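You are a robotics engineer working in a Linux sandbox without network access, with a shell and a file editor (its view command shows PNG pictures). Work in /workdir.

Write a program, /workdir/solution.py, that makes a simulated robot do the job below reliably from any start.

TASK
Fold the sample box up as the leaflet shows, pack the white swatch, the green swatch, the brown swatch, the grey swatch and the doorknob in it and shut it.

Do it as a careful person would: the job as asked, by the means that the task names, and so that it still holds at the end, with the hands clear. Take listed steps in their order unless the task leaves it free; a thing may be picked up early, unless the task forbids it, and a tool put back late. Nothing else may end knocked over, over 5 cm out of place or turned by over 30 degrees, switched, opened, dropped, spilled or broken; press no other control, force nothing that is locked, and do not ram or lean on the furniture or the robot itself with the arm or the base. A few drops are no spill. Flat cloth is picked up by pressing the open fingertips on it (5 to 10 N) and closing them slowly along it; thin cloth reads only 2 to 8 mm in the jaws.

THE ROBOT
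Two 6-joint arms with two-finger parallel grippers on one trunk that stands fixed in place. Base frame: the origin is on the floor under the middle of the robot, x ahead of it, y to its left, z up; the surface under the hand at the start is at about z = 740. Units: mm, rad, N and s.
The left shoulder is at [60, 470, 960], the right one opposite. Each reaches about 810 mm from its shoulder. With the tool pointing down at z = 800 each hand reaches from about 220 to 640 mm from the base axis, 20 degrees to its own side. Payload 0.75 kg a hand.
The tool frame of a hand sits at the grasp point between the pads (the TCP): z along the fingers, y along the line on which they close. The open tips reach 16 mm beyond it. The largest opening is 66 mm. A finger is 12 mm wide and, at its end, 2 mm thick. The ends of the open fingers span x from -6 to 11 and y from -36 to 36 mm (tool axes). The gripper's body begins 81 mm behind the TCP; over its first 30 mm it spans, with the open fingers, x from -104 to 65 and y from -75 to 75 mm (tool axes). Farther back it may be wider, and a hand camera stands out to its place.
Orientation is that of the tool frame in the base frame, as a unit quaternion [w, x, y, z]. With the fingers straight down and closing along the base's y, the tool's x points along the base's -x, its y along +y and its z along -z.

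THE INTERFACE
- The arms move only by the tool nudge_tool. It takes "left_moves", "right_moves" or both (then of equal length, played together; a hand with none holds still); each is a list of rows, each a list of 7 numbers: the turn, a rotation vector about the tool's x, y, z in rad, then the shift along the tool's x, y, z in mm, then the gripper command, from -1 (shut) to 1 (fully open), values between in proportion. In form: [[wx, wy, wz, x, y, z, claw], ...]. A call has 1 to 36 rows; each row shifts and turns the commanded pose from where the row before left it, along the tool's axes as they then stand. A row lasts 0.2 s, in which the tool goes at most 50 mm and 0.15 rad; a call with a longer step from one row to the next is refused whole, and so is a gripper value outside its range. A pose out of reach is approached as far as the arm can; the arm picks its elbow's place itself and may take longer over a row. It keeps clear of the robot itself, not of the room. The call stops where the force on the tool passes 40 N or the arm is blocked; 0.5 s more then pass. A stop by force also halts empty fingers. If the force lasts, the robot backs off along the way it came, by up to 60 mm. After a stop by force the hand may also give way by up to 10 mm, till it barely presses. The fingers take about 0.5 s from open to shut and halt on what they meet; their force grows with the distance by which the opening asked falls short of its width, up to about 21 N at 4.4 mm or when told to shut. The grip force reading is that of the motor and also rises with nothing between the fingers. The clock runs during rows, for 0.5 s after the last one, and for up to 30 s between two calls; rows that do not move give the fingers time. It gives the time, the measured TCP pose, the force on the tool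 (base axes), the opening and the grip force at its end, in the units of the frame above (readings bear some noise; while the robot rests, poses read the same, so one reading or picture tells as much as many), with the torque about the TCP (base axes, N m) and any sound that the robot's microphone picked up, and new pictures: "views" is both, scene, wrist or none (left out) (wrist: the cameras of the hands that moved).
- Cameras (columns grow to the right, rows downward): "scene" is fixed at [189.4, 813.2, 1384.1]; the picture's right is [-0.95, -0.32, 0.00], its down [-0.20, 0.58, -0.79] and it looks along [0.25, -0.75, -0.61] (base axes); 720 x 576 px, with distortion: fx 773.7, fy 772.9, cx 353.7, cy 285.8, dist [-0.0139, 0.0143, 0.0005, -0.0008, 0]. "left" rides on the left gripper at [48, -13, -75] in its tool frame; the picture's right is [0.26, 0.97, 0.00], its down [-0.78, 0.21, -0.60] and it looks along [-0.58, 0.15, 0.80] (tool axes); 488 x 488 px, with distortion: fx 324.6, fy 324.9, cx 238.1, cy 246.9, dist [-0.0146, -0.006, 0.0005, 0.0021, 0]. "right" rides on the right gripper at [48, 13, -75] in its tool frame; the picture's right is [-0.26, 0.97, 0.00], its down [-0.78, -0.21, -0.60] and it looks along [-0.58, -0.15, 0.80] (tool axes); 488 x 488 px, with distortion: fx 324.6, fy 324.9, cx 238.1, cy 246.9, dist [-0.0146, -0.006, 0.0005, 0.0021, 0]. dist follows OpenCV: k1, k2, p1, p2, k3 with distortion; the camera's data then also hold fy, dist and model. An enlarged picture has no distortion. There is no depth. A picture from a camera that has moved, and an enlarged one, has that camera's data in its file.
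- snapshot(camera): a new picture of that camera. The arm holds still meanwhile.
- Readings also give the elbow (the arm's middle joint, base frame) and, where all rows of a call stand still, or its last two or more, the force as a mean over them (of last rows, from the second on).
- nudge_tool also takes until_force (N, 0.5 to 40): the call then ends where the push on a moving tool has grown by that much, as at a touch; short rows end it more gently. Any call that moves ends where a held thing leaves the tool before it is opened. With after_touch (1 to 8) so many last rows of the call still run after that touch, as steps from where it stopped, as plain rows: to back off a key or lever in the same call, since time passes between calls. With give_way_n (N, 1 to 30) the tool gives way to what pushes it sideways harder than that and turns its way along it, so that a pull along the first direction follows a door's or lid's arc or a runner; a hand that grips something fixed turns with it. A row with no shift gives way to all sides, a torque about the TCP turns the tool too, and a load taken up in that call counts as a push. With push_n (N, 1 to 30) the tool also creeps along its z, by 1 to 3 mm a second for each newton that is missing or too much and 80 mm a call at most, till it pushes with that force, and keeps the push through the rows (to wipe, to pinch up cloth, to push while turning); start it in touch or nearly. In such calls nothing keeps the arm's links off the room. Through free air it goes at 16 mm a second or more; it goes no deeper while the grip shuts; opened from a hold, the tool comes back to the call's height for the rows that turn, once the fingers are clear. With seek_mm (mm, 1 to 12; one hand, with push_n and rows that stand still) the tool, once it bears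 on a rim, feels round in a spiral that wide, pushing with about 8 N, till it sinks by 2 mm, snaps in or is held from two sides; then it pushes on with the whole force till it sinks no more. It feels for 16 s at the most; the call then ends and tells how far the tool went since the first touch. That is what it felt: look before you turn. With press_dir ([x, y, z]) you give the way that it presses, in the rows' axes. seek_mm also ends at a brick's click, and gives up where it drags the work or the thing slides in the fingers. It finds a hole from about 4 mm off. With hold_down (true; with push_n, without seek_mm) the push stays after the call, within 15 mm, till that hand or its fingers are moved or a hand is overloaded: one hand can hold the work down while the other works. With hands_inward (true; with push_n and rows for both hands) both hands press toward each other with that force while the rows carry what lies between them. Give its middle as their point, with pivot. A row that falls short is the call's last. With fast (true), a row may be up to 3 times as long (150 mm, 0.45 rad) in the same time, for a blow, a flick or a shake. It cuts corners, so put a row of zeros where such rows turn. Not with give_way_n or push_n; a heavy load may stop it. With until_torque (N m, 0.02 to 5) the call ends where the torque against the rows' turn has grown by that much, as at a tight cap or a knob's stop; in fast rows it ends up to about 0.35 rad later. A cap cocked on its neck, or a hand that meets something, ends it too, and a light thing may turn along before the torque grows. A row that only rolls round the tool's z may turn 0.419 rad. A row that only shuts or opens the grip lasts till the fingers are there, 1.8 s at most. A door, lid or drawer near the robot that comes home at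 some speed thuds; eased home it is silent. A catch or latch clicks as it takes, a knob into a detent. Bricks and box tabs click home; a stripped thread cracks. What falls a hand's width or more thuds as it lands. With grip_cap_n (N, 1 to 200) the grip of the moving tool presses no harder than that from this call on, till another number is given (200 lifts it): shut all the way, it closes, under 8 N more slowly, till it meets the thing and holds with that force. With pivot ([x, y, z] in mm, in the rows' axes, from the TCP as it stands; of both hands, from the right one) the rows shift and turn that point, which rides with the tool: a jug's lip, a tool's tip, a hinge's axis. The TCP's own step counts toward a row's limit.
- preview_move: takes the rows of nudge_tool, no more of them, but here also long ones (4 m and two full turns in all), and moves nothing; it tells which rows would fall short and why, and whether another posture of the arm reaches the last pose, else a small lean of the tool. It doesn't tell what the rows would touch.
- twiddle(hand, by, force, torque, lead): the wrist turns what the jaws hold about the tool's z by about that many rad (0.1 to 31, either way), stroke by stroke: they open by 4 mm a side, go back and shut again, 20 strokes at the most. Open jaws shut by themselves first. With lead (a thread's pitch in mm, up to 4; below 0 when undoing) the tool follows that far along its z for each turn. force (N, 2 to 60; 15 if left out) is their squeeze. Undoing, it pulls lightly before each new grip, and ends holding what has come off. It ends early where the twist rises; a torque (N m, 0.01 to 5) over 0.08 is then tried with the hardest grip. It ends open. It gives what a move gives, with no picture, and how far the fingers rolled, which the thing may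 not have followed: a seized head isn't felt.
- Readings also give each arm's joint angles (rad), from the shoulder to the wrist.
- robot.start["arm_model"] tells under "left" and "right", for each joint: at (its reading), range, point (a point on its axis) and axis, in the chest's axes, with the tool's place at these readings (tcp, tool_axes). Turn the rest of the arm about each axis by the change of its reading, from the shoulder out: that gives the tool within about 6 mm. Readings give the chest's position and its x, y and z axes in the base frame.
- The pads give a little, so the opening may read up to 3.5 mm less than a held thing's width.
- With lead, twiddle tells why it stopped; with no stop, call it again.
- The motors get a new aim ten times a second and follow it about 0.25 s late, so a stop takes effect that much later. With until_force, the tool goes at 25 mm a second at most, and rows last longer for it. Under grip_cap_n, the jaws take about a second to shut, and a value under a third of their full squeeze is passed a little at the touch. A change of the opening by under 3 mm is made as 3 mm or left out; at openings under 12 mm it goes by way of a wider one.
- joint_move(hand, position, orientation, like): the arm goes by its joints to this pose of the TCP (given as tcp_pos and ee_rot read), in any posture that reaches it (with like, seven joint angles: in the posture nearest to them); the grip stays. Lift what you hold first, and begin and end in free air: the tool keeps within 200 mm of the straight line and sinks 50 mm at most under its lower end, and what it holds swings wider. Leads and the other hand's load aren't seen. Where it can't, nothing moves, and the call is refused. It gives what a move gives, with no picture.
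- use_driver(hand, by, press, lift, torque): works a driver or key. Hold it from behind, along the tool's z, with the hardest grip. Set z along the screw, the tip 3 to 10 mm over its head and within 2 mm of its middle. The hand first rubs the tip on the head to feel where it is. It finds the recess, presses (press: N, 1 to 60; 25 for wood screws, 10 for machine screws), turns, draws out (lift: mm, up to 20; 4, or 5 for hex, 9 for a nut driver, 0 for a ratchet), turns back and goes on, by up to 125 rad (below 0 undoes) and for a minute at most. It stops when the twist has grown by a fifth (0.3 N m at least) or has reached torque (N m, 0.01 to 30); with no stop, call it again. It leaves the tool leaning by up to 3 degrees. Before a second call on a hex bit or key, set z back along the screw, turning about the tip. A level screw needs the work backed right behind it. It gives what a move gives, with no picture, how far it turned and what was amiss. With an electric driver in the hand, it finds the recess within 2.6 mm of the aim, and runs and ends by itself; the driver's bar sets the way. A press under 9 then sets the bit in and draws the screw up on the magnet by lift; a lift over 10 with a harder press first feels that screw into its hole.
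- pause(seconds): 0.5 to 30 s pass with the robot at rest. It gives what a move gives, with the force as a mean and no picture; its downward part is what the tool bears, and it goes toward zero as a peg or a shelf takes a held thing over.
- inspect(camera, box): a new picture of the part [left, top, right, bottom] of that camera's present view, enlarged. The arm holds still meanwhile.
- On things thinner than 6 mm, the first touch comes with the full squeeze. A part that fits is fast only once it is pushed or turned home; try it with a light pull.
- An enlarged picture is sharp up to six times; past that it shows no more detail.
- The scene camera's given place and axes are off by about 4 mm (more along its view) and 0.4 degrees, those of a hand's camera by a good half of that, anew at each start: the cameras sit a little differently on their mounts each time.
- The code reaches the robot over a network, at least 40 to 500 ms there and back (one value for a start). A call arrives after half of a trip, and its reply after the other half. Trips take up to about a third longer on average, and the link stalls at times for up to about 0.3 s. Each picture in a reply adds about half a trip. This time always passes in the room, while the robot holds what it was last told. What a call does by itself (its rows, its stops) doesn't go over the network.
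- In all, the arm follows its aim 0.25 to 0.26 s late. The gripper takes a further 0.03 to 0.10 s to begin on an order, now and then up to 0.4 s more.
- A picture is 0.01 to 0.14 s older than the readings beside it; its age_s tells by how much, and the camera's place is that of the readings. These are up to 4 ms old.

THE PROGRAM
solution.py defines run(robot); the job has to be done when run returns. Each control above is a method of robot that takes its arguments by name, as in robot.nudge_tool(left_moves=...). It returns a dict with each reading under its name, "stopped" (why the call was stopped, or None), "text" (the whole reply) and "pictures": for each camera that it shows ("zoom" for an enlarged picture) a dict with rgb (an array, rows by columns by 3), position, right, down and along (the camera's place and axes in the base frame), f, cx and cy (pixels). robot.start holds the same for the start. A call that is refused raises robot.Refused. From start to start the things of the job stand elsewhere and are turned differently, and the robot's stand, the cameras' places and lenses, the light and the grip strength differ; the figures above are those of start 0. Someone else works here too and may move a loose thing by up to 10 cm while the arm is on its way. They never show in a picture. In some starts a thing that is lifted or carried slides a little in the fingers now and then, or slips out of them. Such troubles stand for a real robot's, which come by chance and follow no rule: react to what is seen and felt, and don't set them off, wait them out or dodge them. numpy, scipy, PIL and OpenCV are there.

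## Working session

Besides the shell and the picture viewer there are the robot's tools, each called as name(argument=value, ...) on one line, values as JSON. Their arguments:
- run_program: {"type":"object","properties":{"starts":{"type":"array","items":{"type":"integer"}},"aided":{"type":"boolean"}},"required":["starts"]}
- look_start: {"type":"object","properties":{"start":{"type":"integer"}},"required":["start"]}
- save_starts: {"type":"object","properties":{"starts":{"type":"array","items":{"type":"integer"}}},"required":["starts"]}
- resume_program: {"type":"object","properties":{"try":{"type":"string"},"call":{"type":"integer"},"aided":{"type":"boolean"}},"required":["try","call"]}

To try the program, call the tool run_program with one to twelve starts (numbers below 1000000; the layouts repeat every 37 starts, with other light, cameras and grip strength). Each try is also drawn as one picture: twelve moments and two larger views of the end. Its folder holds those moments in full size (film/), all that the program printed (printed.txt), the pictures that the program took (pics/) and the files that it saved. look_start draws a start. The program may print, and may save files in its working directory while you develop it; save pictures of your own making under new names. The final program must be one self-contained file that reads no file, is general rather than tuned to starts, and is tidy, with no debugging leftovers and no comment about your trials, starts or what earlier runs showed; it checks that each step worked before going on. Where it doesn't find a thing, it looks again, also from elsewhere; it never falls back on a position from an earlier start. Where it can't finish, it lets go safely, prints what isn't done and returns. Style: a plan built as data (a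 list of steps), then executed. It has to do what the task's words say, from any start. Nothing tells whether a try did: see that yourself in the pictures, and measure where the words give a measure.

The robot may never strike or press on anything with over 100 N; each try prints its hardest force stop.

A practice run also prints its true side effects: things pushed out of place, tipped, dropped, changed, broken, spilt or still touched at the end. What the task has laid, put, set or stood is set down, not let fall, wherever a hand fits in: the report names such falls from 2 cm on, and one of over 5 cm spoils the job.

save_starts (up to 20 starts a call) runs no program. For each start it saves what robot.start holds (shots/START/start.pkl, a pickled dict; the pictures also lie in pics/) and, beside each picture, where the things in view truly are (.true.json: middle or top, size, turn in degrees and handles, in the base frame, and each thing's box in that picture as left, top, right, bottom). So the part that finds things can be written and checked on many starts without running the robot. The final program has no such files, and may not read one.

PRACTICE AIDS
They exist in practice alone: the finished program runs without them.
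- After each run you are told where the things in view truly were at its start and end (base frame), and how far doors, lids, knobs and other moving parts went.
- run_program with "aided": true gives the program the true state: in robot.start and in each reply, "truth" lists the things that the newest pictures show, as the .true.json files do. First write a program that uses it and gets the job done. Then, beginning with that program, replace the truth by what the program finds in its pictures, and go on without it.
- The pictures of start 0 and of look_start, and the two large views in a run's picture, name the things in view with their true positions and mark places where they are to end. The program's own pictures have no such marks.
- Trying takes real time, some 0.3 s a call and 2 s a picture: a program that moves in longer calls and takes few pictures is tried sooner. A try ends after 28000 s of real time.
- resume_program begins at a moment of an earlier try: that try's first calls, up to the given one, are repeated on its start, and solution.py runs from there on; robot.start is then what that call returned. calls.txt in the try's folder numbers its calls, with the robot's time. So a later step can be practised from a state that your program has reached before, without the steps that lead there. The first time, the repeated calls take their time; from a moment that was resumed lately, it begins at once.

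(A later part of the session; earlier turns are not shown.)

```bash
cd /workdir && cat dev.py dev2.py kin.py solution.py
```

```text
from boxm import *
import pickle,itertools
np.set_printoptions(precision=1,suppress=True,linewidth=200)
OTHER={'left':'right','right':'left'}
def up(T,d): return pose(T[:3,:3],T[:3,3]+[0,0,d])
class Job(Rig):
    def __init__(s,robot):
        super().__init__(robot); s.ang={}; s.calls=0; s.claim={h:None for h in SIGN}
    def take(s,r):
        s.calls+=1
        snd=[l for l in r['text'].split('\n') if 'sound' in l.lower()]
        if snd: print('   SOUND',snd[0][:80])
        return super().take(r)
    @property
    def B(s): return flat(s.boxes[-1])
    def sync(s):
        b,a=truth(s.r['truth']); s.boxes[-1]=b; s.ang.update(a)
    def rep(s,n,h=None,off=(0,0,15.5)):
        x='' if h is None else '%s w%.0f f%s '%(tf(inv(s.B)@s.arm[h].true(),off).round(),s.r[h+'_width'],np.round(np.array(s.r[h+'_ft_force'])@s.B[:3,:3]).astype(int))
        print(n,x+brief(s.r))
    def solve_path(s,h,Ts):
        a=s.arm[h]; qs=[]; q=None
        try:
            for T in Ts: q=a.motor(T,np.array([0,0,0,0,1.,0])+(ik(h,T) if ik(h,T) is not None else 0) if q is None else q); qs.append(q)
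        except ValueError: return None
        qs=np.array(qs)
        return None if len(qs)>1 and np.abs(np.diff(qs,axis=0)).max()>2 else qs
    def best(s,h,cands,avoid=None,w=66,skip=None):
        """cands: (cost, poses, payload); picks the one that reaches with most margin and room"""
        out=[]; card=None if skip is None else cloud(s.B,s.ang,skip)
        for cost,Ts,pay in cands:
            qs=s.solve_path(h,Ts)
            if qs is None: continue
            m=min((qs-QMIN).min(),(QMAX-qs).min(),np.abs(qs[:,4]).min()-.15,(qs[:,2].min()-.35)/2)/D
            A=np.vstack([balls(h,T,q,w) for T,q in zip(Ts,qs)]); c=room(A); o=60 if avoid is None else gap(A,avoid)
            k=gap(A,card) if card is not None and len(card) else 99
            out.append((cost+max(0,15-m)*.6+max(0,20-c)*1.+max(0,40-o)*.5+max(0,10-k)*2,(round(m),round(c),round(o),round(k)),A,pay))
        if not out: raise RuntimeError(h+' cannot reach')
        b=min(out,key=lambda t:t[0]); return b
    def travel(s,grip=None,views=None,**goals):
        paths={}
        for h,T in goals.items():
            a=s.arm[h]; q0=a.at; q1=s.solve_path(h,[T])[0]; n=max(2,int(np.abs(q1-q0).max()/.25)+1); z=min(a.goal()[2,3],T[2,3]); P=[]
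            for t in np.arange(1,n+1)/n:
                X=a.true(q0+(q1-q0)*t); X[2,3]=max(X[2,3],z); P.append(W(X,grip))
            paths[h]=P
        return s.move(step=40,free=True,views=views,**paths)
    def park(s,*hs): s.travel(**{h:home(h) for h in hs})
    def land(s,h,T,force,**kw):
        s.move(free=True,**{h:up(T,14)}); s.move(step=4,**{h:up(T,-1)}); s.press(h,[0,0,-10]); return s.press(h,[0,0,-force],**kw)
    def leave(s,h,d=90,grip=None,**kw):
        a=s.arm[h]; a.at=a.q.copy(); T=a.true(); return s.move(**{h:[W(T,None,rows=2),W(up(T,8),grip,step=5),up(T,d)]},**kw)
    def holds(s,h,spots):
        C=[]
        for k,p in enumerate(spots):
            p=tf(s.B,[*p,3]); rad=np.arctan2(*(p-SHOULDER[h])[1::-1])
            for t,da,roll in itertools.product((10,20,30,40),(-40,-20,0,20,40),(0,90,-90,150,-150)):
                R=rz(rad+da*D)@ry(np.pi-t*D)@rz(roll*D); low=np.abs(R[2,:2])@[5.5,2]; T=tip(R,p+[0,0,low])
                C.append((k*.3+t*.08+abs(roll)*.005,[up(T,70),T],T))
        return C
    def hold(s,h,spots,avoid,force=20):
        c,m,A,T=s.best(h,s.holds(h,spots),avoid,0,()); print('hold',h,m,tf(inv(s.B)@T,[0,0,15.5]))
        s.travel(grip=-1,**{h:up(T,70)}); s.land(h,T,force); s.claim[h]=A; s.rep('held',h)
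    def shift(s,h,n,b,spots=(0,20,-20,40,-40)):
        th=s.ang[n]; M=flat(b)@inv(s.B); C=[]
        for (i,x),beta,sx in itertools.product(enumerate(spots),(0,10,-10,20,-20),(1,-1)):
            T=s.jaws(s.crease(n),th-90,beta,sx,rx(th*D)@[x,24,0],0); C.append((i*.3+abs(beta)*.15,[up(T,60),T,M@T,up(M@T,60)],T))
        _,m,A,T=s.best(h,C,None,40); print('shift',m); T=inv(s.B)@T
        s.travel(grip=.3,views='wrist',**{h:up(s.B@T,60)}); s.sync(); b0=s.boxes[-1]
        s.move(step=12,free=True,**{h:s.B@T}); s.move(hold=3,opt=dict(grip_cap_n=200),**{h:W(None,-1,rows=3)}); s.rep('pinched',h)
        s.move(step=8,**{h:[up(flat(b0+(b-b0)*t)@T,1) for t in np.linspace(0,1,5)]}); s.rep('moved',h)
        s.move(views='wrist',**{h:[W(None,.3,rows=3),up(flat(b)@T,60)]}); s.sync(); s.rep('shifted')
    def side(s,h,n,spots,holdspots,upto=135):
        s.prise(h,n,51,spots)
        _,m,A,P=s.best(h,s.pushes(n,51,spots,upto)); print('push',m)
        s.hold(OTHER[h],holdspots,np.vstack([A,s.body(h)])); s.sync(); _,m,A,P=s.best(h,s.pushes(n,51,spots,upto),s.claim[OTHER[h]]); s.push(h,P,n)
    def body(s,h): a=s.arm[h]; return balls(h,a.true(),a.q,s.r[h+'_width'])
    def free(s,h): s.leave(h); s.claim[h]=None; s.park(h)
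    def crease(s,n): return frames(s.B,s.ang)[PANELS[n][0]]@HINGE[n]
    def jaws(s,H,alpha,beta,sx,p,off):
        """tool pose in the crease's frame: rolled by alpha, leaning by beta; the point off (y: outward) of the tips lies at p"""
        R=rx(alpha*D)@ry(beta*D)@np.diag([sx,-sx,-1.]); return H@tip(R,p,[5.5*sx*np.sign(beta),-sx*off,15.5])
    def stroke(s,H,k,r,th0,th1,a0=-2.6,amax=32):
        """poses and openings that carry the flap's end from th0 to th1 while the inner tip stays on the parent"""
        x,beta,sx,d=k; out=[]
        end=lambda th:(rx(th*D)@[0,r,-1.5]+[0,d,-1.5])[1:]
        E=end(th0); h=max(0,(rx(-a0*D)@[0,*E])[2])
        for th in np.linspace(th0,th1,max(2,int((th1-th0)/6)+1)):
            E=end(th); rho=np.hypot(*E); al=np.clip(np.arctan2(E[1],E[0])/D-np.arcsin(min(1,h/rho))/D,a0,amax)
            _,y,z=rx(-al*D)@[0,*E]; w=y-z*np.tan(5*D); out.append((s.jaws(H,al,beta,sx,[x,-d,1],-w/2),w,al,th))
        return out
    def prise(s,h,n,r,spots,cap=12,bias=2,press=25,d=None,seq=(28,46)):
        d=59.5-r if d is None else d
        def path(k):
            H=s.crease(n); P=[s.jaws(H,a,k[1],k[2],[k[0],-d,1.5],-w/2) for a,w in((-2.6,66),(15,66),(32,66))]
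            return [up(P[0],50)]+P
        _,m,A,k=s.best(h,[(i*.3+abs(beta)*.15,path((x,beta,sx,d)),(x,beta,sx,d)) for i,x in enumerate(spots) for beta in(0,8,-8,16,-16,24,-24) for sx in(1,-1)],s.claim[OTHER[h]])
        print('prise',n,m,k); P=path(k); s.travel(grip=1,views='wrist',**{h:P[0]}); s.sync(); P=path(k); H=s.crease(n)
        s.land(h,P[1],press); f=np.array([0,0,-press]); G=lambda w:np.clip(w/33-1,-1,1); th0=s.ang.get(n,0)+(s.ang['inner'] if n=='top' else 0); a0=-2.6; arm=s.arm[h]
        def seat():
            p=tf(inv(H)@arm.true(),[5.5*k[2]*np.sign(k[1]),k[2]*33,15.5]); return H@pose(p=[p[0]-k[0],0,p[2]-1]),-p[1]
        for i in range(3):
            m=np.array(s.r[h+'_moment'])@H[:3,0]/(press*.033); H2,d2=seat(); print('  bal %.2f d %.1f dz %.1f'%(m,d2,H2[2,3]-H[2,3]))
            if -.7<m<.05: break
            a0+=np.clip((m+.3)*.9,-.8,1); s.move(**{h:W(s.jaws(H2,a0,k[1],k[2],[k[0],-d2,1],-33),1,f,rows=2)})
        H,d=seat(); k=(*k[:3],d)
        for th1 in seq:
            S=s.stroke(H,k,r,th0,th1,a0); fb=f-H[:3,1]*bias
            s.move(hold=3,step=3,opt=dict(grip_cap_n=cap),**{h:[W(S[0][0],G(S[0][1]-10),fb,rows=2)]}); s.rep(' shut g%.0f'%s.r[h+'_finger_force'],h)
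            s.move(step=4,hold=8,views='wrist',**{h:[W(T,G(w-10),fb) for T,w,al,th in S[1:]]}); s.rep(' up %.0f a%.0f w%.0f'%(th1,S[-1][2],S[-1][1]),h)
            s.move(step=5,views='wrist',**{h:[W(s.jaws(H,S[-1][2],k[1],k[2],[k[0],-d,1],-33),1,f),W(s.jaws(H,a0,k[1],k[2],[k[0],-d,1],-33),1,f,step=8)]}); s.sync(); th0=s.ang[n]+(s.ang['inner'] if n=='top' else 0); s.rep(' set',h)
        s.leave(h,60)
    def pushes(s,n,r,spots,upto,stiff=4.4,tilts=(0,-12,-24,12)):
        C=[]; H=s.crease(n); th0=s.ang[n]
        for (i,x),beta,sx,al in itertools.product(enumerate(spots),(0,10,-10,20,-20,30,-30),(1,-1),tilts):
            P=[]; lap0=min(17,r*np.sin(th0*D)-3); a=al
            for k,th in enumerate([th0]+list(np.linspace(th0,upto,14))):
                lap=np.interp(th,[th0,85],[lap0,min(lap0,11)]); pad=min(th,85+al) if 0 else max(th,85+al)
                a=al+max(0,th-110)*.8*(al<0); pad=max(th,85+a)
                p=rx(th*D)@[0,r,-1.5]-rx(pad*D)@[0,lap,0]+[x,6*(k==0),0]
                f=H[:3,:3]@rx(th*D)@[0,0,stiff*min(th-th0,.43*th+7)/(r-lap*(th>85+a))]
                P.append(W(s.jaws(H,a,beta,sx,p,33),1,f))
            C.append((i*.3+abs(beta)*.12+al*.05,[up(P[0].T,50)]+[w.T for w in P[::2]],P))
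        return C
    def push(s,h,P,n,wait=6):
        s.travel(grip=1,**{h:up(P[0].T,50)}); s.move(free=True,**{h:P[0]}); s.move(step=5,views='wrist',**{h:P[1:]}); s.rep('pushed',h)
        print('  lag',s.crease(n)[:3,:3].T@(s.arm[h].goal()-s.arm[h].true())[:3,3]); s.take(s.robot.pause(seconds=wait)); s.rep(' held')
        back=[W(w.T,1,w.force*.4) for w in P[-3:5:-2]]; T=pose(back[-1].T[:3,:3],back[-1].T[:3,3]+s.crease(n)[:3,1]*8)
        s.move(step=10,views='wrist',**{h:back+[T,W(up(T,50),step=30)]}); s.sync(); s.rep('set')
def ear(s,h,n,upto=135,wait=5):
    H=s.crease(n); th0=s.ang.get(n,0); up_=np.sign(H[2,0]); C=[]
    for beta,sx,ph in itertools.product((0,10,-10,20,-20),(1,-1),(0,25,50)):
        P=[]
        for k,th in enumerate([th0]+list(np.linspace(th0,upto,14))):
            turn=np.clip(th,ph,upto-ph); E=H@pose(rx(th*D)); nrm=(H@pose(rx(turn*D)))[:3,2]; nrm=unit(nrm*[1,1,0])
            R=aim(DOWN,np.cross(nrm,DOWN)*sx); rad=unit((H[:3,3]-SHOULDER[h])*[1,1,0]); R=rv(np.cross(DOWN,rad)*beta*D)@R
            p=tf(E,[up_*(106.5+20),36,-1.5-7*(k==0)]); sg=-np.sign(R[:,1]@nrm)
            pad=np.array([[x,sg*y,z] for x,y,z in((6,33,15.5),(-5,33,15.5),(14,35.8,-16),(-17,35.8,-16))]); out=((pad-[0,sg*33,15.5])@R.T@E[:3,2]).max()
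            P.append(W(tip(R,p-E[:3,2]*out,[0,sg*33,15.5]),1,E[:3,2]*1.2*min(th-th0,.43*th+7)/36))
        C.append((abs(beta)*.2+ph*.1,[up(P[0].T,60)]+[w.T for w in P[::2]],P))
    return C
def ear_go(s,h,n,wait=5):
    s.sync(); _,m,A,P=s.best(h,ear(s,h,n),s.claim[OTHER[h]]); print('ear',n,m)
    s.travel(grip=1,**{h:up(P[0].T,60)}); s.move(free=True,step=15,**{h:P[0]}); s.move(step=10,views='wrist',**{h:P[1:]}); s.rep('pushed',h); s.take(s.robot.pause(seconds=wait))
    back=[W(w.T,1) for w in P[-3:6:-2]]
    s.move(step=14,views='wrist',**{h:back+[W(up(back[-1].T,60),step=30)]}); s.sync(); s.rep('set')
def play(robot,steps,resume=None):
    if resume:
        g=pickle.load(open(resume,'rb')); g.robot=robot; g.r=robot.start; first=g.step
    else: g=Job(robot); first=0
    for i in range(first,len(steps)):
        steps[i](g); g.step=i+1; rb,r=g.robot,g.r; g.robot=g.r=None
        pickle.dump(g,open(f'st{i+1}.pkl','wb')); g.robot,g.r=rb,r; print(f'== step {i+1} done, call {g.calls}')
from dev import *
import dev
G=lambda w:float(np.clip(w/33-1,-1,1))
FLAP={'near side':(51,8.5),'far side':(51,8.5),'near wing':(42.5,11),'far wing':(42.5,11),'tuck':(42.7,11),'top':(53.5,6.5)}
def angle(s,n): return s.ang.get(n,0)+(s.ang.get('inner',0) if n=='top' else 0)
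def stroke(r,d,th0,th1,a0,amax):
    end=lambda th:(rx(th*D)@[0,r,-1.5]+[0,d,-1.5])[1:]
    h=max(0,(rx(-a0*D)@[0,*end(th0)])[2]); out=[]
    for th in np.linspace(th0,th1,max(2,int((th1-th0)/6)+1)):
        E=end(th); al=np.clip(np.arctan2(E[1],E[0])/D-np.arcsin(min(1,h/np.hypot(*E)))/D,a0,amax)
        _,y,z=rx(-al*D)@[0,*E]; out.append((al,y-z*np.tan(5*D),th))
    return out
def fold(s,h,n,spots,amax=46,betas=(0,6,-6,12,-12),goal=72):
    r,d=FLAP[n]; arm=s.arm[h]; crease=lambda:s.crease(n)@pose(p=[0,3.4*(n=='top'),0])
    def path(k):
        P=[s.jaws(crease(),a,k[1],k[2],[k[0],-d,1.5],-w/2) for a,w in((-2.6,66),(10,66),(20,66),(33,66),(amax,50),(amax,0))]
        return [up(P[0],50)]+P
    _,m,A,k=s.best(h,[(i*.3+abs(beta)*.5,path((x,beta,sx)),(x,beta,sx)) for i,x in enumerate(spots) for beta in betas for sx in(1,-1)],s.claim[OTHER[h]])
    x,beta,sx=k; P=path(k); s.travel(grip=1,views='wrist',**{h:P[0]}); s.sync(); P=path(k); H=crease()
    rad=(P[1][:3,3]-SHOULDER[h])*[1,1,0]; back=max(0,unit(rad)@H[:3,1])
    print('fold',n,m,k,'reach %.0f back %.1f'%(np.linalg.norm(rad),back))
    press=24+5*back; bias=3+5*back; s.land(h,P[1],22); th0=angle(s,n); a0=-2.6
    def seat():
        T=inv(H)@arm.true(); p=tf(T,[5.5*sx*np.sign(beta),sx*s.r[h+'_width']/2,15.5]); return p,np.arctan2(-sx*T[2,1],-sx*T[1,1])/D
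    def at(H,al,w): return s.jaws(H,al,beta,sx,[x,-d,1],-w/2)
    for i in range(6):
        if i: s.leave(h,15); s.sync(); H=crease(); s.land(h,at(H,a0,66),22)
        p,al=seat(); H=H@pose(p=[p[0]-x,p[1]+d,p[2]-1]); dd=-tf(inv(crease())@H,[x,-d,0])[1]
        th1,cap,over,wait=(25+23*(n=='top'),7,8,1) if th0<5 else (th0+50,7,8,1) if th0<18 else (131,12,4,5)
        S=stroke(r,dd,th0,th1,a0,amax); fb=DOWN*(press-4*(th1>100))-H[:3,1]*bias
        s.move(hold=3,step=3,opt=dict(grip_cap_n=cap),**{h:[W(at(H,*S[0][:2]),G(S[0][1]-over),DOWN*22,rows=2)]}); w0=s.r[h+'_width']
        s.move(step=7,hold=2,**{h:[W(at(H,al,w),G(w-over),fb) for al,w,th in S[1:]]}); p,al=seat(); w1=s.r[h+'_width']; fz=np.array(s.r[h+'_ft_force'])@H[:3,:3]
        s.take(s.robot.pause(seconds=wait)); a2=angle_now(s,n); g=s.r[h+'_finger_force']; H=H@pose(p=[0,p[1]+d,0])
        a0=np.interp(.55*(a2-13),[4,12],[-2.2,0])
        s.move(step=8,views='wrist',**{h:[W(at(H,al,min(66,w1+25)),G(w1+25),DOWN*10),W(at(H,a0,66),1,DOWN*10)]}); s.sync(); th0=angle(s,n)
        print('  %d d%.0f: shut w%.0f/%.0f up w%.0f/%.0f al%.0f tip%s f%s g%.0f th %.0f set %.0f'%(th1,dd,w0,S[0][1],w1,S[-1][1],al,p[1:],fz[1:].round(),g,a2,th0))
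        if th0>goal: break
    s.leave(h,70); s.rep('done')
def angle_now(s,n):
    a=truth(s.r['truth'])[1]; return a.get(n,np.nan)+(a.get('inner',0) if n=='top' else 0)
def probe(s,h,n,spots,trials):
    r,d=FLAP[n]; arm=s.arm[h]; crease=lambda:s.crease(n)@pose(p=[0,3.4*(n=='top'),0])
    def path(k):
        P=[s.jaws(crease(),a,k[1],k[2],[k[0],-d,1.5],-w/2) for a,w in((-2.6,66),(20,66),(46,50),(46,0))]
        return [up(P[0],30)]+P
    _,m,A,k=s.best(h,[(i*.3,path((x,0,sx)),(x,0,sx)) for i,x in enumerate(spots) for sx in(1,-1)],None); x,beta,sx=k
    s.travel(grip=1,views='wrist',**{h:up(path(k)[0],30)})
    for cap,bias,press in trials:
        s.sync(); d=FLAP[n][1]; P=path(k); H=crease(); s.land(h,P[1],press); f=np.array([0,0,-press])
        def seat():
            T=inv(H)@arm.true(); p=tf(T,[0,sx*s.r[h+'_width']/2,15.5]); return p,np.arctan2(-sx*T[2,1],-sx*T[1,1])/D
        def at(H,al,w): return s.jaws(H,al,beta,sx,[x,-d,1],-w/2)
        def say(t): p,al=seat(); print('  %s w%.1f g%.0f al%.1f tip%s f%s m%.2f th%.1f box%s'%(t,s.r[h+'_width'],s.r[h+'_finger_force'],al,p[1:],(np.array(s.r[h+'_ft_force'])@H[:3,:3]).round(),np.array(s.r[h+'_moment'])@H[:3,0],angle_now(s,n),truth(s.r['truth'])[0][:2]))
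        print(cap,bias,press); say('land'); p,al=seat(); H=H@pose(p=[p[0]-x,0,p[2]-1]); d=-p[1]; fb=f-H[:3,1]*bias
        S=stroke(r,d,0,13,-2.6,46)
        s.move(hold=3,step=3,opt=dict(grip_cap_n=cap),**{h:[W(at(H,*S[0][:2]),G(S[0][1]-10),fb,rows=2)]}); say('shut')
        for al,w,th in S[1:]: s.move(step=6,**{h:W(at(H,al,w),G(w-10),fb)}); say('up')
        s.move(step=8,**{h:[W(at(H,S[-1][0],66),1,f)]}); s.leave(h,20)
def probe2(s,h,n,x,sx,trials):
    r,d=FLAP[n]; arm=s.arm[h]; crease=lambda:s.crease(n)@pose(p=[0,3.4*(n=='top'),0])
    first=lambda a:s.jaws(crease(),a,0,sx,[x,-FLAP[n][1],1.5],-33)
    if arm.goal()[2,3]<850: s.leave(h,120)
    s.travel(grip=1,views='wrist',**{h:up(first(-2.6),120)}); print(n,h,'sx',sx)
    for cap,bias,press,a0,over in trials:
        s.sync(); b0=s.boxes[-1][:2]; H=crease(); s.land(h,first(a0),press); f=np.array([0,0,-press]); out=[]
        def seat():
            T=inv(H)@arm.true(); p=tf(T,[0,sx*s.r[h+'_width']/2,15.5]); return p,np.arctan2(-sx*T[2,1],-sx*T[1,1])/D
        def at(H,al,w): return s.jaws(H,al,0,sx,[x,-d,1],-w/2)
        def say(): p,al=seat(); out.append('w%.1f g%.0f al%.1f z%.1f th%.1f'%(s.r[h+'_width'],s.r[h+'_finger_force'],al,p[2],angle_now(s,n)))
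        p,al=seat(); H=H@pose(p=[p[0]-x,0,p[2]-1]); d=-p[1]; fb=f-H[:3,1]*bias
        S=stroke(r,d,0,13,-2.6,46); g=G(S[0][1]-over)
        s.move(hold=3,step=3,opt=dict(grip_cap_n=cap),**{h:[W(at(H,a0,S[0][1]),g,fb,rows=2)]}); say()
        s.move(step=6,**{h:[W(at(H,al,w),g,fb) for al,w,th in S[1:]]}); say()
        s.move(step=8,**{h:[W(at(H,S[-1][0],66),1,f)]}); s.leave(h,20)
        print((cap,bias,press,a0,over),'d%.1f'%d,' | '.join(out),truth(s.r['truth'])[0][:2]-b0)

def ear2(s,h,n,holdspots,upto=130,wait=5):
    side=PANELS[n][0]; a=s.arm[h]
    def path(sx,ths):
        H=frames(s.B,{side:89})[side]@HINGE[n]; o=np.sign(H[2,0]); P=[]
        for th in ths:
            E=H@pose(rx(th*D)); P.append(tip(aim(DOWN,E[:3,1]*sx),tf(E,[o*(106.5+13),42,0])))
        return P
    ths=np.linspace(0,upto,12)
    _,m,A,sx=s.best(h,[(0,[up(path(sx,[0])[0],60)]+path(sx,ths),sx) for sx in(1,-1)],s.claim[OTHER[h]],30); print('ear',n,m,sx)
    if s.claim[OTHER[h]] is None: s.hold(OTHER[h],holdspots,np.vstack([A,s.body(h)]),16)
    s.travel(grip=.3,views='wrist',**{h:up(path(sx,[0])[0],60)}); s.sync(); P=path(sx,ths)
    s.move(step=15,free=True,**{h:P[0]}); s.move(hold=2,opt=dict(grip_cap_n=200),**{h:W(None,-1,rows=3)}); s.rep(' pinched',h)
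    s.move(step=10,**{h:P[1:]}); s.rep(' turned',h); s.take(s.robot.pause(seconds=wait))
    back=path(sx,np.linspace(upto,82,5))
    s.move(step=12,views='wrist',**{h:back[1:]+[W(None,-.3,rows=3),W(up(back[-1],65),step=25)]}); s.sync(); s.rep(' set')
def front_lift(s,h,phi=72):
    def path(sx):
        P=[]
        for t in np.linspace(0,1,8):
            a=dict(s.ang); a['front']=s.ang['front']+(phi-s.ang['front'])*t; a['top']-=10*t; a['inner']-=10*t
            E=frames(s.B,a)['inner']@HINGE['inner']; P.append(tip(aim(-E[:3,1],E[:3,0]*sx),tf(E,[0,22,0])))
        return P
    _,m,A,sx=s.best(h,[(0,[up(path(sx)[0],50)]+path(sx),sx) for sx in(1,-1)],s.claim[OTHER[h]],30); print('front lift',m,sx)
    s.hold(OTHER[h],[(0,-60),(0,-45),(0,-75)],np.vstack([A,s.body(h)]),22)
    s.travel(grip=.3,views='wrist',**{h:up(path(sx)[0],50)}); s.sync(); P=path(sx)
    s.move(step=15,free=True,**{h:P[0]}); s.move(hold=2,opt=dict(grip_cap_n=200),**{h:W(None,-1,rows=3)}); s.rep(' pinched',h)
    s.move(step=10,**{h:P[1:]}); s.rep(' turned',h); s.take(s.robot.pause(seconds=5))
    s.move(step=12,views='wrist',**{h:[P[-2],P[-3],W(None,.3,rows=3),W(P[-3]@pose(p=[0,0,-45]),step=25),up(P[-3]@pose(p=[0,0,-45]),40)]}); s.sync(); s.rep(' set')
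def fork(s,h,holdspots):
    def path(sx):
        H=s.crease('front'); p0=s.ang['front']+3; T0,V0=s.ang['top'],s.ang['top']+s.ang['inner']
        def touch(phi,V,s1,s2):
            t=T0+(90-T0)*(V-V0)/(180-V0)*(V>V0)
            return rx(phi*D)@([0,51.2,0]+rx(t*D)@[0,6.8,0]+rx(V*D)@[0,s1,-1.5]),rx(phi*D)@[0,s2,-1.5]
        def key(phi,V,s1,s2,al=None,w=None):
            L,Tr=touch(phi,V,s1,s2); d=Tr-L
            if al is None: al,w=np.arctan2(d[2],d[1])/D,np.linalg.norm(d)
            return W(s.jaws(H,al,0,sx,L,-w/2),G(w))
        s2=next(x for x in range(32,48) if x==47 or (lambda L,Tr:np.arctan2(*(Tr-L)[:0:-1]))(*touch(p0,125,27,x))>-56*D)
        L,Tr=touch(p0,125,27,s2); al=np.arctan2(*(Tr-L)[:0:-1])/D; w=np.linalg.norm(Tr-L); print('  s2 %d al %.0f w %.0f'%(s2,al,w))
        return [[key(p0,V,27,0,al,w+12) for V in np.linspace(V0-30,125,6)]+[key(p0,125,27,s2)],
            [key(p0+(92-p0)*t,125,27+4*t,s2+(35-s2)*t) for t in np.linspace(0,1,7)[1:]],[key(92,140,34,28),key(92,155,37,20)],[key(91,176,40,13)]]
    _,m,A,sx=s.best(h,[(0,[w.T for p in path(sx) for w in p],sx) for sx in(1,-1)],s.claim[OTHER[h]],50); print('fork',m,sx)
    s.hold(OTHER[h],holdspots,np.vstack([A,s.body(h)]),22)
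    s.travel(grip=path(sx)[0][0].grip,views='wrist',**{h:up(path(sx)[0][0].T,20)}); s.sync(); P=path(sx)
    for p in P: s.move(step=7,views='both',**{h:p}); s.rep(' fork',h)
    s.move(hold=3,views='both',opt=dict(grip_cap_n=200),**{h:W(None,-1,rows=3)}); s.rep(' squeezed',h); s.take(s.robot.pause(seconds=3)); s.rep(' held')
    s.move(views='both',**{h:[W(None,.2,rows=3),up(P[-1][-1].T,80)]}); s.sync(); s.rep(' set')
import numpy as np, cv2
from scipy.spatial.transform import Rotation as Rot
TABLE=740.
SHOULDER={'left':np.array([60.,470,960]),'right':np.array([60.,-470,960])}
SIGN={'left':np.array([-1,1,1,-1,1,-1.]),'right':np.ones(6)}
UP,FORE,HAND,BEND=305.86,300.,199.74,0.196
QMIN=np.array([-3.054,-1.815,0.035,-3.054,-1.8326,-3.054]); QMAX=np.array([3.054,1.2217,3.1067,3.054,2.199,3.054])
def rz(a): c,s=np.cos(a),np.sin(a); return np.array([[c,-s,0],[s,c,0],[0,0,1.]])
def ry(a): c,s=np.cos(a),np.sin(a); return np.array([[c,0,s],[0,1.,0],[-s,0,c]])
def rx(a): c,s=np.cos(a),np.sin(a); return np.array([[1.,0,0],[0,c,-s],[0,s,c]])
def rv(w): return cv2.Rodrigues(np.asarray(w,float))[0]
def lg(R): return Rot.from_matrix(R).as_rotvec()
def unit(v): v=np.asarray(v,float); return v/np.linalg.norm(v)
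def pose(R=np.eye(3),p=(0,0,0)):
    T=np.eye(4); T[:3,:3]=R; T[:3,3]=p; return T
def inv(T): return pose(T[:3,:3].T,-T[:3,:3].T@T[:3,3])
def tf(T,P): return np.asarray(P,float)@T[:3,:3].T+T[:3,3]
def chain(h,q):
    A=rz(q[0]); e=SHOULDER[h]+A@ry(q[1]+BEND)[:,2]*UP
    B=A@ry(q[1]+q[2]); w=e+B[:,2]*FORE
    C=B@rz(q[3]); R=C@ry(q[4])@rz(q[5])
    pts=np.array([SHOULDER[h],SHOULDER[h],e,w,w,w]); ax=np.array([[0,0,1.],A[:,1],A[:,1],B[:,2],C[:,1],R[:,2]])
    return pose(R,w+R[:,2]*HAND),pts,ax
def fk(h,q): return chain(h,q)[0]
def jac(h,q):
    T,p,a=chain(h,q); return np.vstack([np.cross(a,T[:3,3]-p).T,a.T])
def ik(h,T,near=None):
    R=T[:3,:3]; w=T[:3,3]-R[:,2]*HAND-SHOULDER[h]
    a=np.arctan2(w[1],w[0]); r=np.hypot(w[0],w[1]); d=np.hypot(r,w[2])
    if d>UP+FORE-0.5: return None
    el=np.arctan2(r,w[2])
    t1=el-np.arccos((UP**2+d*d-FORE**2)/(2*UP*d)); t2=el+np.arccos((FORE**2+d*d-UP**2)/(2*FORE*d))
    M=(rz(a)@ry(t2)).T@R
    q5=np.arccos(np.clip(M[2,2],-1,1)); q4=np.arctan2(M[1,2],M[0,2]); q6=np.arctan2(M[2,1],-M[2,0])
    wr=lambda x:(x+np.pi)%(2*np.pi)-np.pi
    c=[np.array([a,t1-BEND,t2-t1+BEND,q4,q5,q6]),np.array([a,t1-BEND,t2-t1+BEND,wr(q4+np.pi),-q5,wr(q6+np.pi)])]
    if near is None: return c[0]
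    return min(c,key=lambda q:np.abs(q-near).sum())
def joints(r,h): return np.delete(np.array(r[h+'_joint angles']),2)*SIGN[h]
def read(r,h):
    w,x,y,z=r[h+'_ee_rot']; return pose(Rot.from_quat([x,y,z,w]).as_matrix(),r[h+'_tcp_pos'])
def lerp(A,B,t): return pose(A[:3,:3]@rv(lg(A[:3,:3].T@B[:3,:3])*t),A[:3,3]*(1-t)+B[:3,3]*t)
def aim(z,x):
    z=unit(z); x=unit(np.asarray(x,float)-z*np.dot(x,z)); return np.column_stack([x,np.cross(z,x),z])
def campose(p): return pose(np.column_stack([p['right'],p['down'],p['along']]),p['position'])
def project(p,C,P):
    X=tf(inv(C),P); z=np.maximum(X[...,2],1e-3); x=X[...,0]/z; y=X[...,1]/z
    if 'dist' in p:
        k1,k2,p1,p2,_=p['dist']; r=np.minimum(x*x+y*y,3); g=1+k1*r+k2*r*r
        x,y=x*g+2*p1*x*y+p2*(r+2*x*x),y*g+p1*(r+2*y*y)+2*p2*x*y
    return np.stack([x*p['f']+p['cx'],y*p.get('fy',p['f'])+p['cy']],-1)
import sys; sys.path.insert(0,'/workdir')
from dev2 import *
def run(robot):
    play(robot,[0]*11+[
      lambda g:(g.park('left'),g.leave('right',50),g.claim.update(right=None),fork(g,'left',[(0,-30),(0,-45)])),
      ],'/workdir/runs/032_start0/st11.pkl')
```

```bash
cd /workdir && cat vis.py mont.py top.py; ls runs/033_start0 runs/033_start0/pics; cat runs/033_start0/printed.txt; cat shots/0/pics/000_scene.true.json | head -c 6000
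```

```text
from kin import *
HALF=[(0,199.6),(42,199.6),(44,202.7),(74,202.7),(76,199.6),(100.8,199.6),(103.8,142.8),(109.7,142.8),(109.7,149.3),(145.6,149.3),(155.5,129.5),(155.5,88.2),(157.5,88.2),
(157.5,-88.2),(155.5,-88.2),(155.5,-127),(146,-147),(110,-147),(110,-149.5),(122.7,-158.3),(135.3,-176.2),(144.5,-195),(144.5,-293),(102,-308),(102,-315.3),(96,-315.3),(85,-358),(0,-358)]
def outline(half=None):
    h=np.array(HALF if half is None else half,float); return np.vstack([h,(h*[-1,1])[-2:0:-1]])
def samples(poly,step=5.,minlen=10):
    P=[];N=[];I=[]
    for i,(a,b) in enumerate(zip(poly,np.roll(poly,-1,0))):
        L=np.linalg.norm(b-a)
        if L<minlen: continue
        d=(b-a)/L; k=max(1,int((L-4)/step))
        for t in (np.arange(k)+.5)/k: P.append(a+d*(2+t*(L-4))); N.append([-d[1],d[0]]); I.append(i)
    return np.array(P),np.array(N),np.array(I)
def redness(p):
    a=cv2.GaussianBlur(p['rgb'].astype('f4'),(0,0),0.8)
    return (a[...,0]-a[...,1])/(a.sum(-1)+20)
def grab(im,xy): return cv2.remap(im,xy[...,0].astype('f4'),xy[...,1].astype('f4'),cv2.INTER_LINEAR,borderMode=cv2.BORDER_CONSTANT,borderValue=np.nan)
def edges(im,xy,n,rng):
    t=np.arange(-rng-6,rng+6.01,0.5); v=grab(im,xy[:,None]+n[:,None]*t[None,:,None])
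    k=12
    ins=(v[:,:-2*k]+v[:,3:-2*k+3]+v[:,6:-2*k+6])/3; out=(v[:,2*k:]+v[:,2*k-3:-3]+v[:,2*k-6:-6])/3
    g=v[:,k-2:-k-2]-v[:,k+2:-k+2]
    sc=np.where((ins>0.018)&(out<-0.018),g,0); sc=np.nan_to_num(sc)
    tt=t[k:-k]; j=np.argmax(sc*(1-0.4*np.abs(tt)/rng),1); i=np.arange(len(xy))
    jj=np.clip(j[:,None]+np.arange(-3,4),0,len(tt)-1); w=np.nan_to_num(g[i[:,None],jj]); w=np.maximum(w-0.5*w.max(1,keepdims=True),0)+1e-9
    return (tt[jj]*w).sum(1)/w.sum(1), sc[i,j]>0.015
def fit_cam(p,C,B,half=None):
    im=redness(p); P2,N2,I=samples(outline(half)); N=np.c_[N2,0*N2[:,0]]
    C=inv(B)@C
    for rng in [45,45,30,20,12,8,5,3,3,2]:
        facing=((C[:2,3]-P2)*N2).sum(1)>0
        P=np.c_[P2,np.where(facing,0,3.)]
        xy=project(p,C,P); d=project(p,C,P+np.c_[N2[:,1],-N2[:,0],0*N2[:,0]])-xy; n=np.c_[-d[:,1],d[:,0]]; n/=np.linalg.norm(n,axis=1,keepdims=True)+1e-9
        n*=np.sign(((project(p,C,P+N)-xy)*n).sum(1))[:,None]
        e,ok=edges(im,xy,n,rng); ok&=tf(inv(C),P)[:,2]>30
        if ok.sum()<15: return None
        J=np.stack([((project(p,C@pose(rv(x[:3]*1e-4),x[3:]*.01),P)-xy)*n).sum(1) for x in np.eye(6)],1)/([1e-4]*3+[.01]*3)
        x=np.zeros(6); prior=np.diag([1/.05**2]*3+[1/15.**2]*3)*(rng/3)**2*(1 if rng>4 else .05)
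        for it in range(6):
            w=ok/(1+((e-J@x)/(rng/4))**2); H=J.T@(J*w[:,None]); x=np.linalg.solve(H+prior,J.T@(w*e))
        C=C@pose(rv(x[:3]),x[3:])
    res=e-J@x
    return dict(P=P[ok],q=(xy+n*e[:,None])[ok],nn=n[ok],C=B@C,n=ok.sum(),rms=np.sqrt((res[ok]**2).mean()),H=H,res=res,ok=ok,I=I,xy=xy,mm=res/np.maximum(((project(p,C,P+N)-project(p,C,P))*n).sum(1),1e-3))
import cv2,numpy as np,glob,sys
# usage: mont.py run cols width names...
run=sys.argv[1]
if run=='last': run=sorted(glob.glob('runs/*'))[-1]
elif not run.startswith('runs'): run=sorted(glob.glob(f'runs/{run}*'))[-1]
cols=int(sys.argv[2]); W=int(sys.argv[3]); fs=[]
for n in sys.argv[4:]: fs+=sorted(glob.glob(f'{run}/pics/{n}.png') or glob.glob(f'{run}/film/{n}.png') or glob.glob(f'{run}/{n}.png'))
ims=[]
for f in fs:
    m=cv2.imread(f); k=W/m.shape[1]; m=cv2.resize(m,None,fx=k,fy=k,interpolation=cv2.INTER_AREA if k<1 else cv2.INTER_CUBIC)
    m=(255*(m/255.)**.8).astype('u1'); cv2.putText(m,f.split('/')[-1][:-4],(3,14),0,.5,(0,255,255),1); ims.append(m)
H=max(m.shape[0] for m in ims); ims=[np.pad(m,((0,H-m.shape[0]),(0,W-m.shape[1]),(0,0))) for m in ims]
while len(ims)%cols: ims.append(ims[0]*0)
cv2.imwrite('/tmp/a.png',np.vstack([np.hstack(ims[i:i+cols]) for i in range(0,len(ims),cols)]))
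import pickle,sys,json
from vis import *
ims=[]
for s in map(int,sys.argv[1:]):
    st=pickle.load(open(f'shots/{s}/start.pkl','rb'))
    X,Y=np.meshgrid(np.arange(900,50,-3.),np.arange(650,-650,-3.),indexing='ij'); P=np.stack([X,Y,X*0+740],-1)
    out=np.zeros(X.shape+(3,),'u1')
    for n in ['right','left','scene']:
        p=st['pictures'][n]; C=campose(p); xy=project(p,C,P); ok=(tf(inv(C),P)[...,2]>10)&(xy[...,0]>0)&(xy[...,1]>0)&(xy[...,0]<p['rgb'].shape[1]-1)&(xy[...,1]<p['rgb'].shape[0]-1)
        im=cv2.remap(np.ascontiguousarray(p['rgb']),xy[...,0].astype('f4'),xy[...,1].astype('f4'),cv2.INTER_LINEAR); out[ok]=im[ok]
    out=(255*(out[...,::-1]/255.)**.7).astype('u1').copy()
    for x in (200,400,600): cv2.line(out,(0,(900-x)//3),(8,(900-x)//3),(0,255,255))
    cv2.drawMarker(out,(650//3,500//3),(0,0,255),0,8); cv2.putText(out,str(s),(3,14),0,.5,(0,255,255),1); ims.append(out)
while len(ims)%4: ims.append(ims[0]*0)
cv2.imwrite('/tmp/a.png',np.vstack([np.hstack(ims[i:i+4]) for i in range(0,len(ims),4)]))
runs/033_start0:
calls.txt
film
film.png
pics
printed.txt
solution.py
st12.pkl

runs/033_start0/pics:
235_left.json
235_left.png
244_left.json
244_left.png
246_left.json
246_left.png
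246_scene.json
246_scene.png
247_left.json
247_left.png
247_scene.json
247_scene.png
248_left.json
248_left.png
248_scene.json
248_scene.png
249_left.json
249_left.png
249_scene.json
249_scene.png
250_left.json
250_left.png
250_scene.json
250_scene.png
252_left.json
252_left.png
252_scene.json
252_scene.png
  s2 40 al -55 w 30
  s2 40 al -55 w 30
fork (29, 18, 60, 99) -1
hold right (18, 25, 46, 21) [ -0.  -45.    6.7]
held [  1. -44.   7.] w0 f[ 3  3 19] box[403, 73, 741] y-1 t0 fBE=74 nBE=75 fS=71 nS=74 F=35 fFE=76 nFE=76 I=63
  s2 40 al -55 w 30
  s2 40 al -55 w 30
  s2 40 al -55 w 30
 fork [  3. 118.  40.] w32 f[-3  5 -2] box[403, 73, 741] y-1 t0 T=17 I=93 F=41 fBE=74 nFE=81 nBE=75 fS=71 nS=74
 fork [ 4. 78. 50.] w32 f[-12  12  18] box[403, 73, 741] y-1 t0 T=15 I=87 F=90 nFE=90 nBE=75 fS=92 nS=81
STOP stopped in row 5 (left hand): the force on the tool passed its limit at 40 N (the readings
 fork [ 6. 75. 51.] w41 f[ 2 -1  1] box[404, 73, 741] y-1 t0 I=86 T=16 F=87 fBE=74 nBE=75 nFE=89 fS=86 nS=80
STOP stopped in row 7 (left hand): the force on the tool passed its limit at 40 N (the readings
 fork [11. 73. 55.] w21 f[ 1 -1  4] box[406, 63, 741] y-1 t0 T=20 I=82 F=88 fBE=74 nBE=75 nFE=89 fS=87 nS=80
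 squeezed [13. 73. 61.] w0 f[ 0  0 -3] box[407, 56, 741] y-2 t0 I=78 T=16 F=71 fFE=86 nBE=75 nFE=85 fBE=74 nS=80 fS=75
 held box[407, 56, 741] y-2 t0 I=78 T=16 F=69 fFE=84 nBE=75 nFE=84 fBE=74 nS=80 fS=75
 set box[406, 47, 742] y-2 t0 I=72 T=14 F=50 nBE=75 nS=79 fS=73 nFE=78 fFE=86
== step 12 done, call 203
{"time_s": 0.0, "things": [{"name": "sample box", "centre": [403.0, 48.0, 741.0], "size": [213.0, 183.0, 3.0], "yaw": 162.0, "tilt": 0, "foot_top_z": [740.0, 743.0], "box": [282, 244, 494, 377]}, {"name": "white swatch", "centre": [587.0, 275.0, 749.0], "size": [75.0, 50.0, 18.0], "yaw": 50.0, "tilt": 0, "foot_top_z": [740.0, 758.0], "box": [140, 354, 219, 414]}, {"name": "sample box inside", "top": [402.0, 47.0, 743.0], "size": [186.0, 146.0], "yaw": 162.0}, {"name": "green swatch", "centre": [374.0, 354.0, 749.0], "size": [75.0, 50.0, 18.0], "yaw": -99.0, "tilt": 0, "foot_top_z": [740.0, 758.0], "box": [288, 443, 367, 526]}, {"name": "brown swatch", "centre": [550.0, 411.0, 749.0], "size": [75.0, 50.0, 18.0], "yaw": 48.0, "tilt": 0, "foot_top_z": [740.0, 758.0], "box": [102, 446, 191, 519]}, {"name": "grey swatch", "centre": [320.0, -428.0, 749.0], "size": [75.0, 50.0, 18.0], "yaw": -66.0, "tilt": 0, "foot_top_z": [740.0, 758.0], "box": [493, 134, 532, 163]}, {"name": "doorknob", "centre": [465.0, -490.0, 751.0], "size": [32.0, 32.0, 22.0], "yaw": -36.0, "tilt": 0, "foot_top_z": [740.0, 762.0]}, {"name": "sample box back wall", "centre": [367.0, -63.0, 741.0], "moves": "turns", "axis": [-0.95, 0.3, 0.0], "pivot": [375.0, -39.0, 741.0], "now": -0.0, "shut_open": [90.0, 0.0], "box": [364, 229, 511, 298]}, {"name": "sample box right front ear", "centre": [313.0, 200.0, 741.0], "handles": [[324.0, 221.0, 741.0]], "moves": "turns", "axis": [0.95, -0.3, 0.0], "pivot": [303.0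, 173.0, 741.0], "now": -0.0, "shut_open": [90.0, 0.0], "box": [394, 375, 456, 420]}, {"name": "sample box lid", "centre": [333.0, -170.0, 741.0], "moves": "turns", "axis": [-0.95, 0.3, 0.0], "pivot": [359.0, -88.0, 741.0], "now": 0.0, "shut_open": [90.0, 0.0], "box": [387, 185, 561, 278]}, {"name": "sample box right side", "centre": [277.0, 89.0, 741.0], "moves": "turns", "axis": [0.3, 0.95, 0.0], "pivot": [301.0, 81.0, 741.0], "now": 0.0, "shut_open": [90.0, 0.0], "box": [420, 299, 527, 393]}, {"name": "sample box right back ear", "centre": [241.0, -23.0, 741.0], "handles": [[239.0, -45.0, 741.0]], "moves": "turns", "axis": [-0.95, 0.3, 0.0], "pivot": [249.0, 5.0, 741.0], "now": 0.0, "shut_open": [90.0, 0.0], "box": [495, 278, 538, 313]}, {"name": "sample box right lid wing", "centre": [216.0, -136.0, 741.0], "handles": [[198.0, -143.0, 741.0]], "moves": "turns", "axis": [0.3, 0.95, 0.0], "pivot": [236.0, -139.0, 741.0], "now": 0.0, "shut_open": [90.0, 0.0], "box": [510, 225, 581, 279]}, {"name": "sample box front wall", "centre": [439.0, 160.0, 741.0], "moves": "turns", "axis": [0.95, -0.3, 0.0], "pivot": [431.0, 136.0, 741.0], "now": -0.0, "shut_open": [90.0, 0.0], "box": [254, 308, 419, 403]}, {"name": "sample box wall top", "centre": [447.0, 187.0, 741.0], "moves": "turns", "axis": [0.95, -0.3, 0.0], "pivot": [446.0, 184.0, 741.0], "now": -0.0, "shut_open": [90.0, 0.0], "box": [253, 330, 392, 403]}, {"name": "sample box inner wall", "centre": [456.0, 214.0, 741.0], "handles": [[461.0, 231.0, 741.0]], "moves": "turns", "axis": [0.95, -0.3, 0.0], "pivot": [448.0, 191.0, 741.0], "now": -0.0, "shut_open": [90.0, 0.0], "box": [228, 332, 389, 430]}]}
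```

```bash
cd /workdir && ls runs; ls pics; ls runs/033_start0/film
```

```text
003_start4
004_start0
005_start17
005_start26
005_start4
006_start0
007_start0
008_start0
008_start17
009_start0
010_start0
011_start0
012_start0
013_start0
014_start0
015_start0
016_start0
017_start0
018_start0
019_start0
020_start0
021_start0
022_start0
023_start0
024_start0
025_start0
026_start0
027_start0
028_start0
029_start0
030_start0
031_start0
032_start0
033_start0
00_454s.png
01_479s.png
02_508s.png
03_536s.png
04_539s.png
05_544s.png
06_544s.png
07_546s.png
08_548s.png
09_550s.png
10_557s.png
11_557s.png
```

```bash
cd /workdir && python3 mont.py 033 3 488 246_left 247_left 248_left 249_left 250_left 252_left; ls pics
```

```text
(no output)
```

View /tmp/a.png

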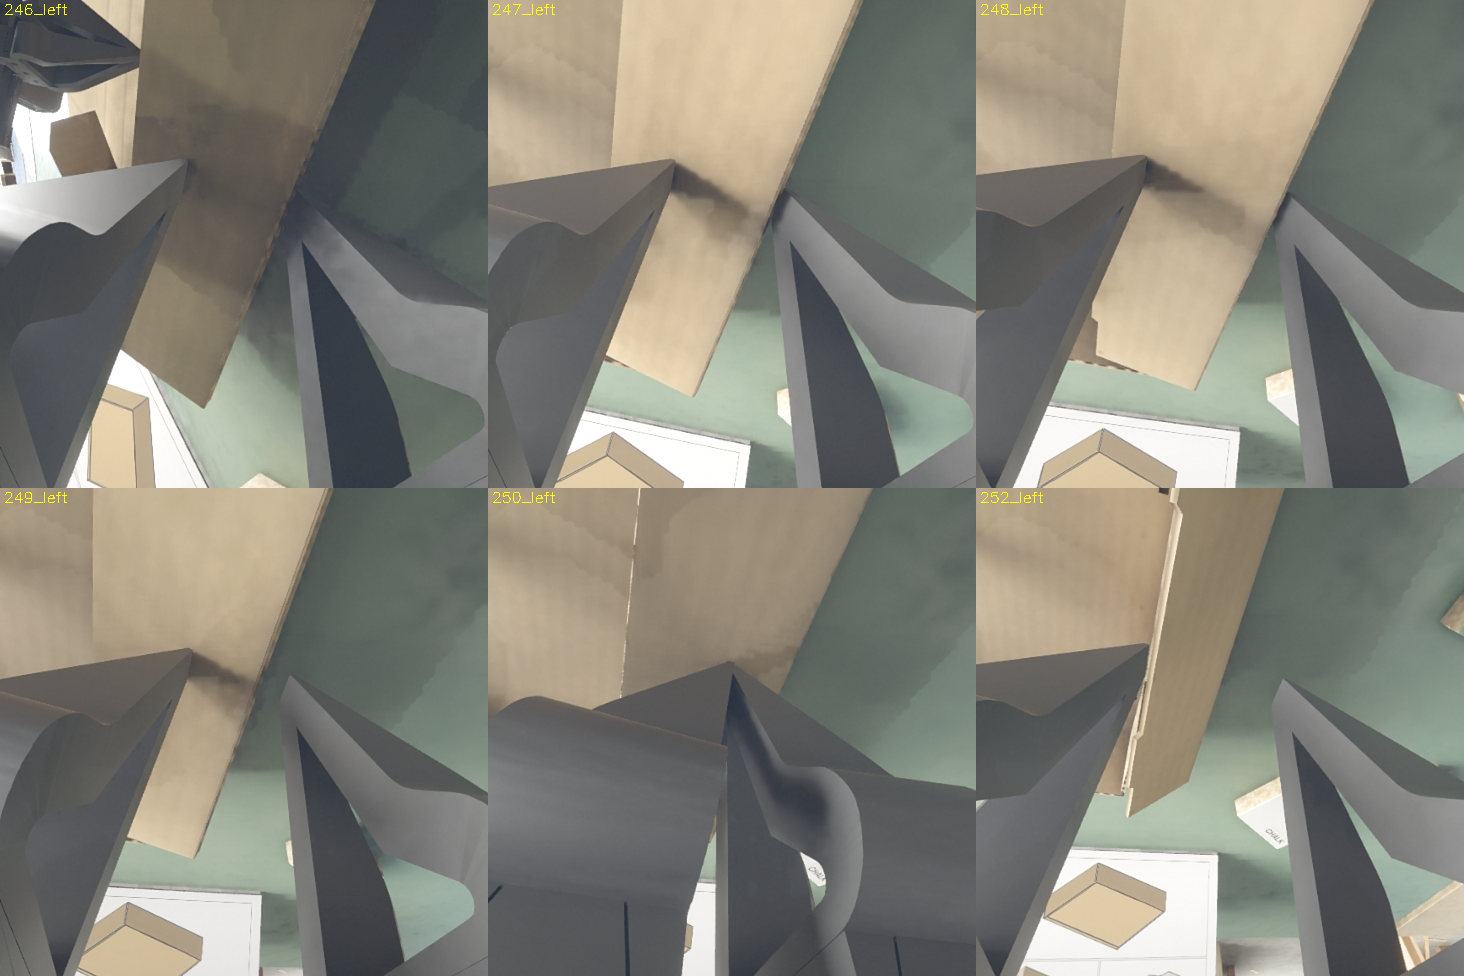

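```bash
cd /workdir && tail -n 14 runs/033_start0/calls.txt | cut -c1-300; python3 - <<'E'
import cv2,numpy as np
ims=[]
for n in (246,247,248,249,250,252):
    m=cv2.imread(f'runs/033_start0/pics/{n}_scene.png')[200:420,220:520]; m=cv2.resize(m,None,fx=1.7,fy=1.7,interpolation=cv2.INTER_CUBIC); ims.append(m)
cv2.imwrite('/tmp/a.png',np.vstack([np.hstack(ims[:3]),np.hstack(ims[3:])]))
E
```

```text
190 522.5 s nudge_tool
191 526.3 s nudge_tool
192 527.6 s nudge_tool
193 529.2 s nudge_tool
194 530.7 s nudge_tool
195 532.2 s nudge_tool
196 535.6 s nudge_tool
197 539.4 s nudge_tool
198 544.0 s nudge_tool
199 545.8 s nudge_tool
200 548.3 s nudge_tool
201 550.5 s nudge_tool
202 554.3 s pause
203 556.5 s nudge_tool
```

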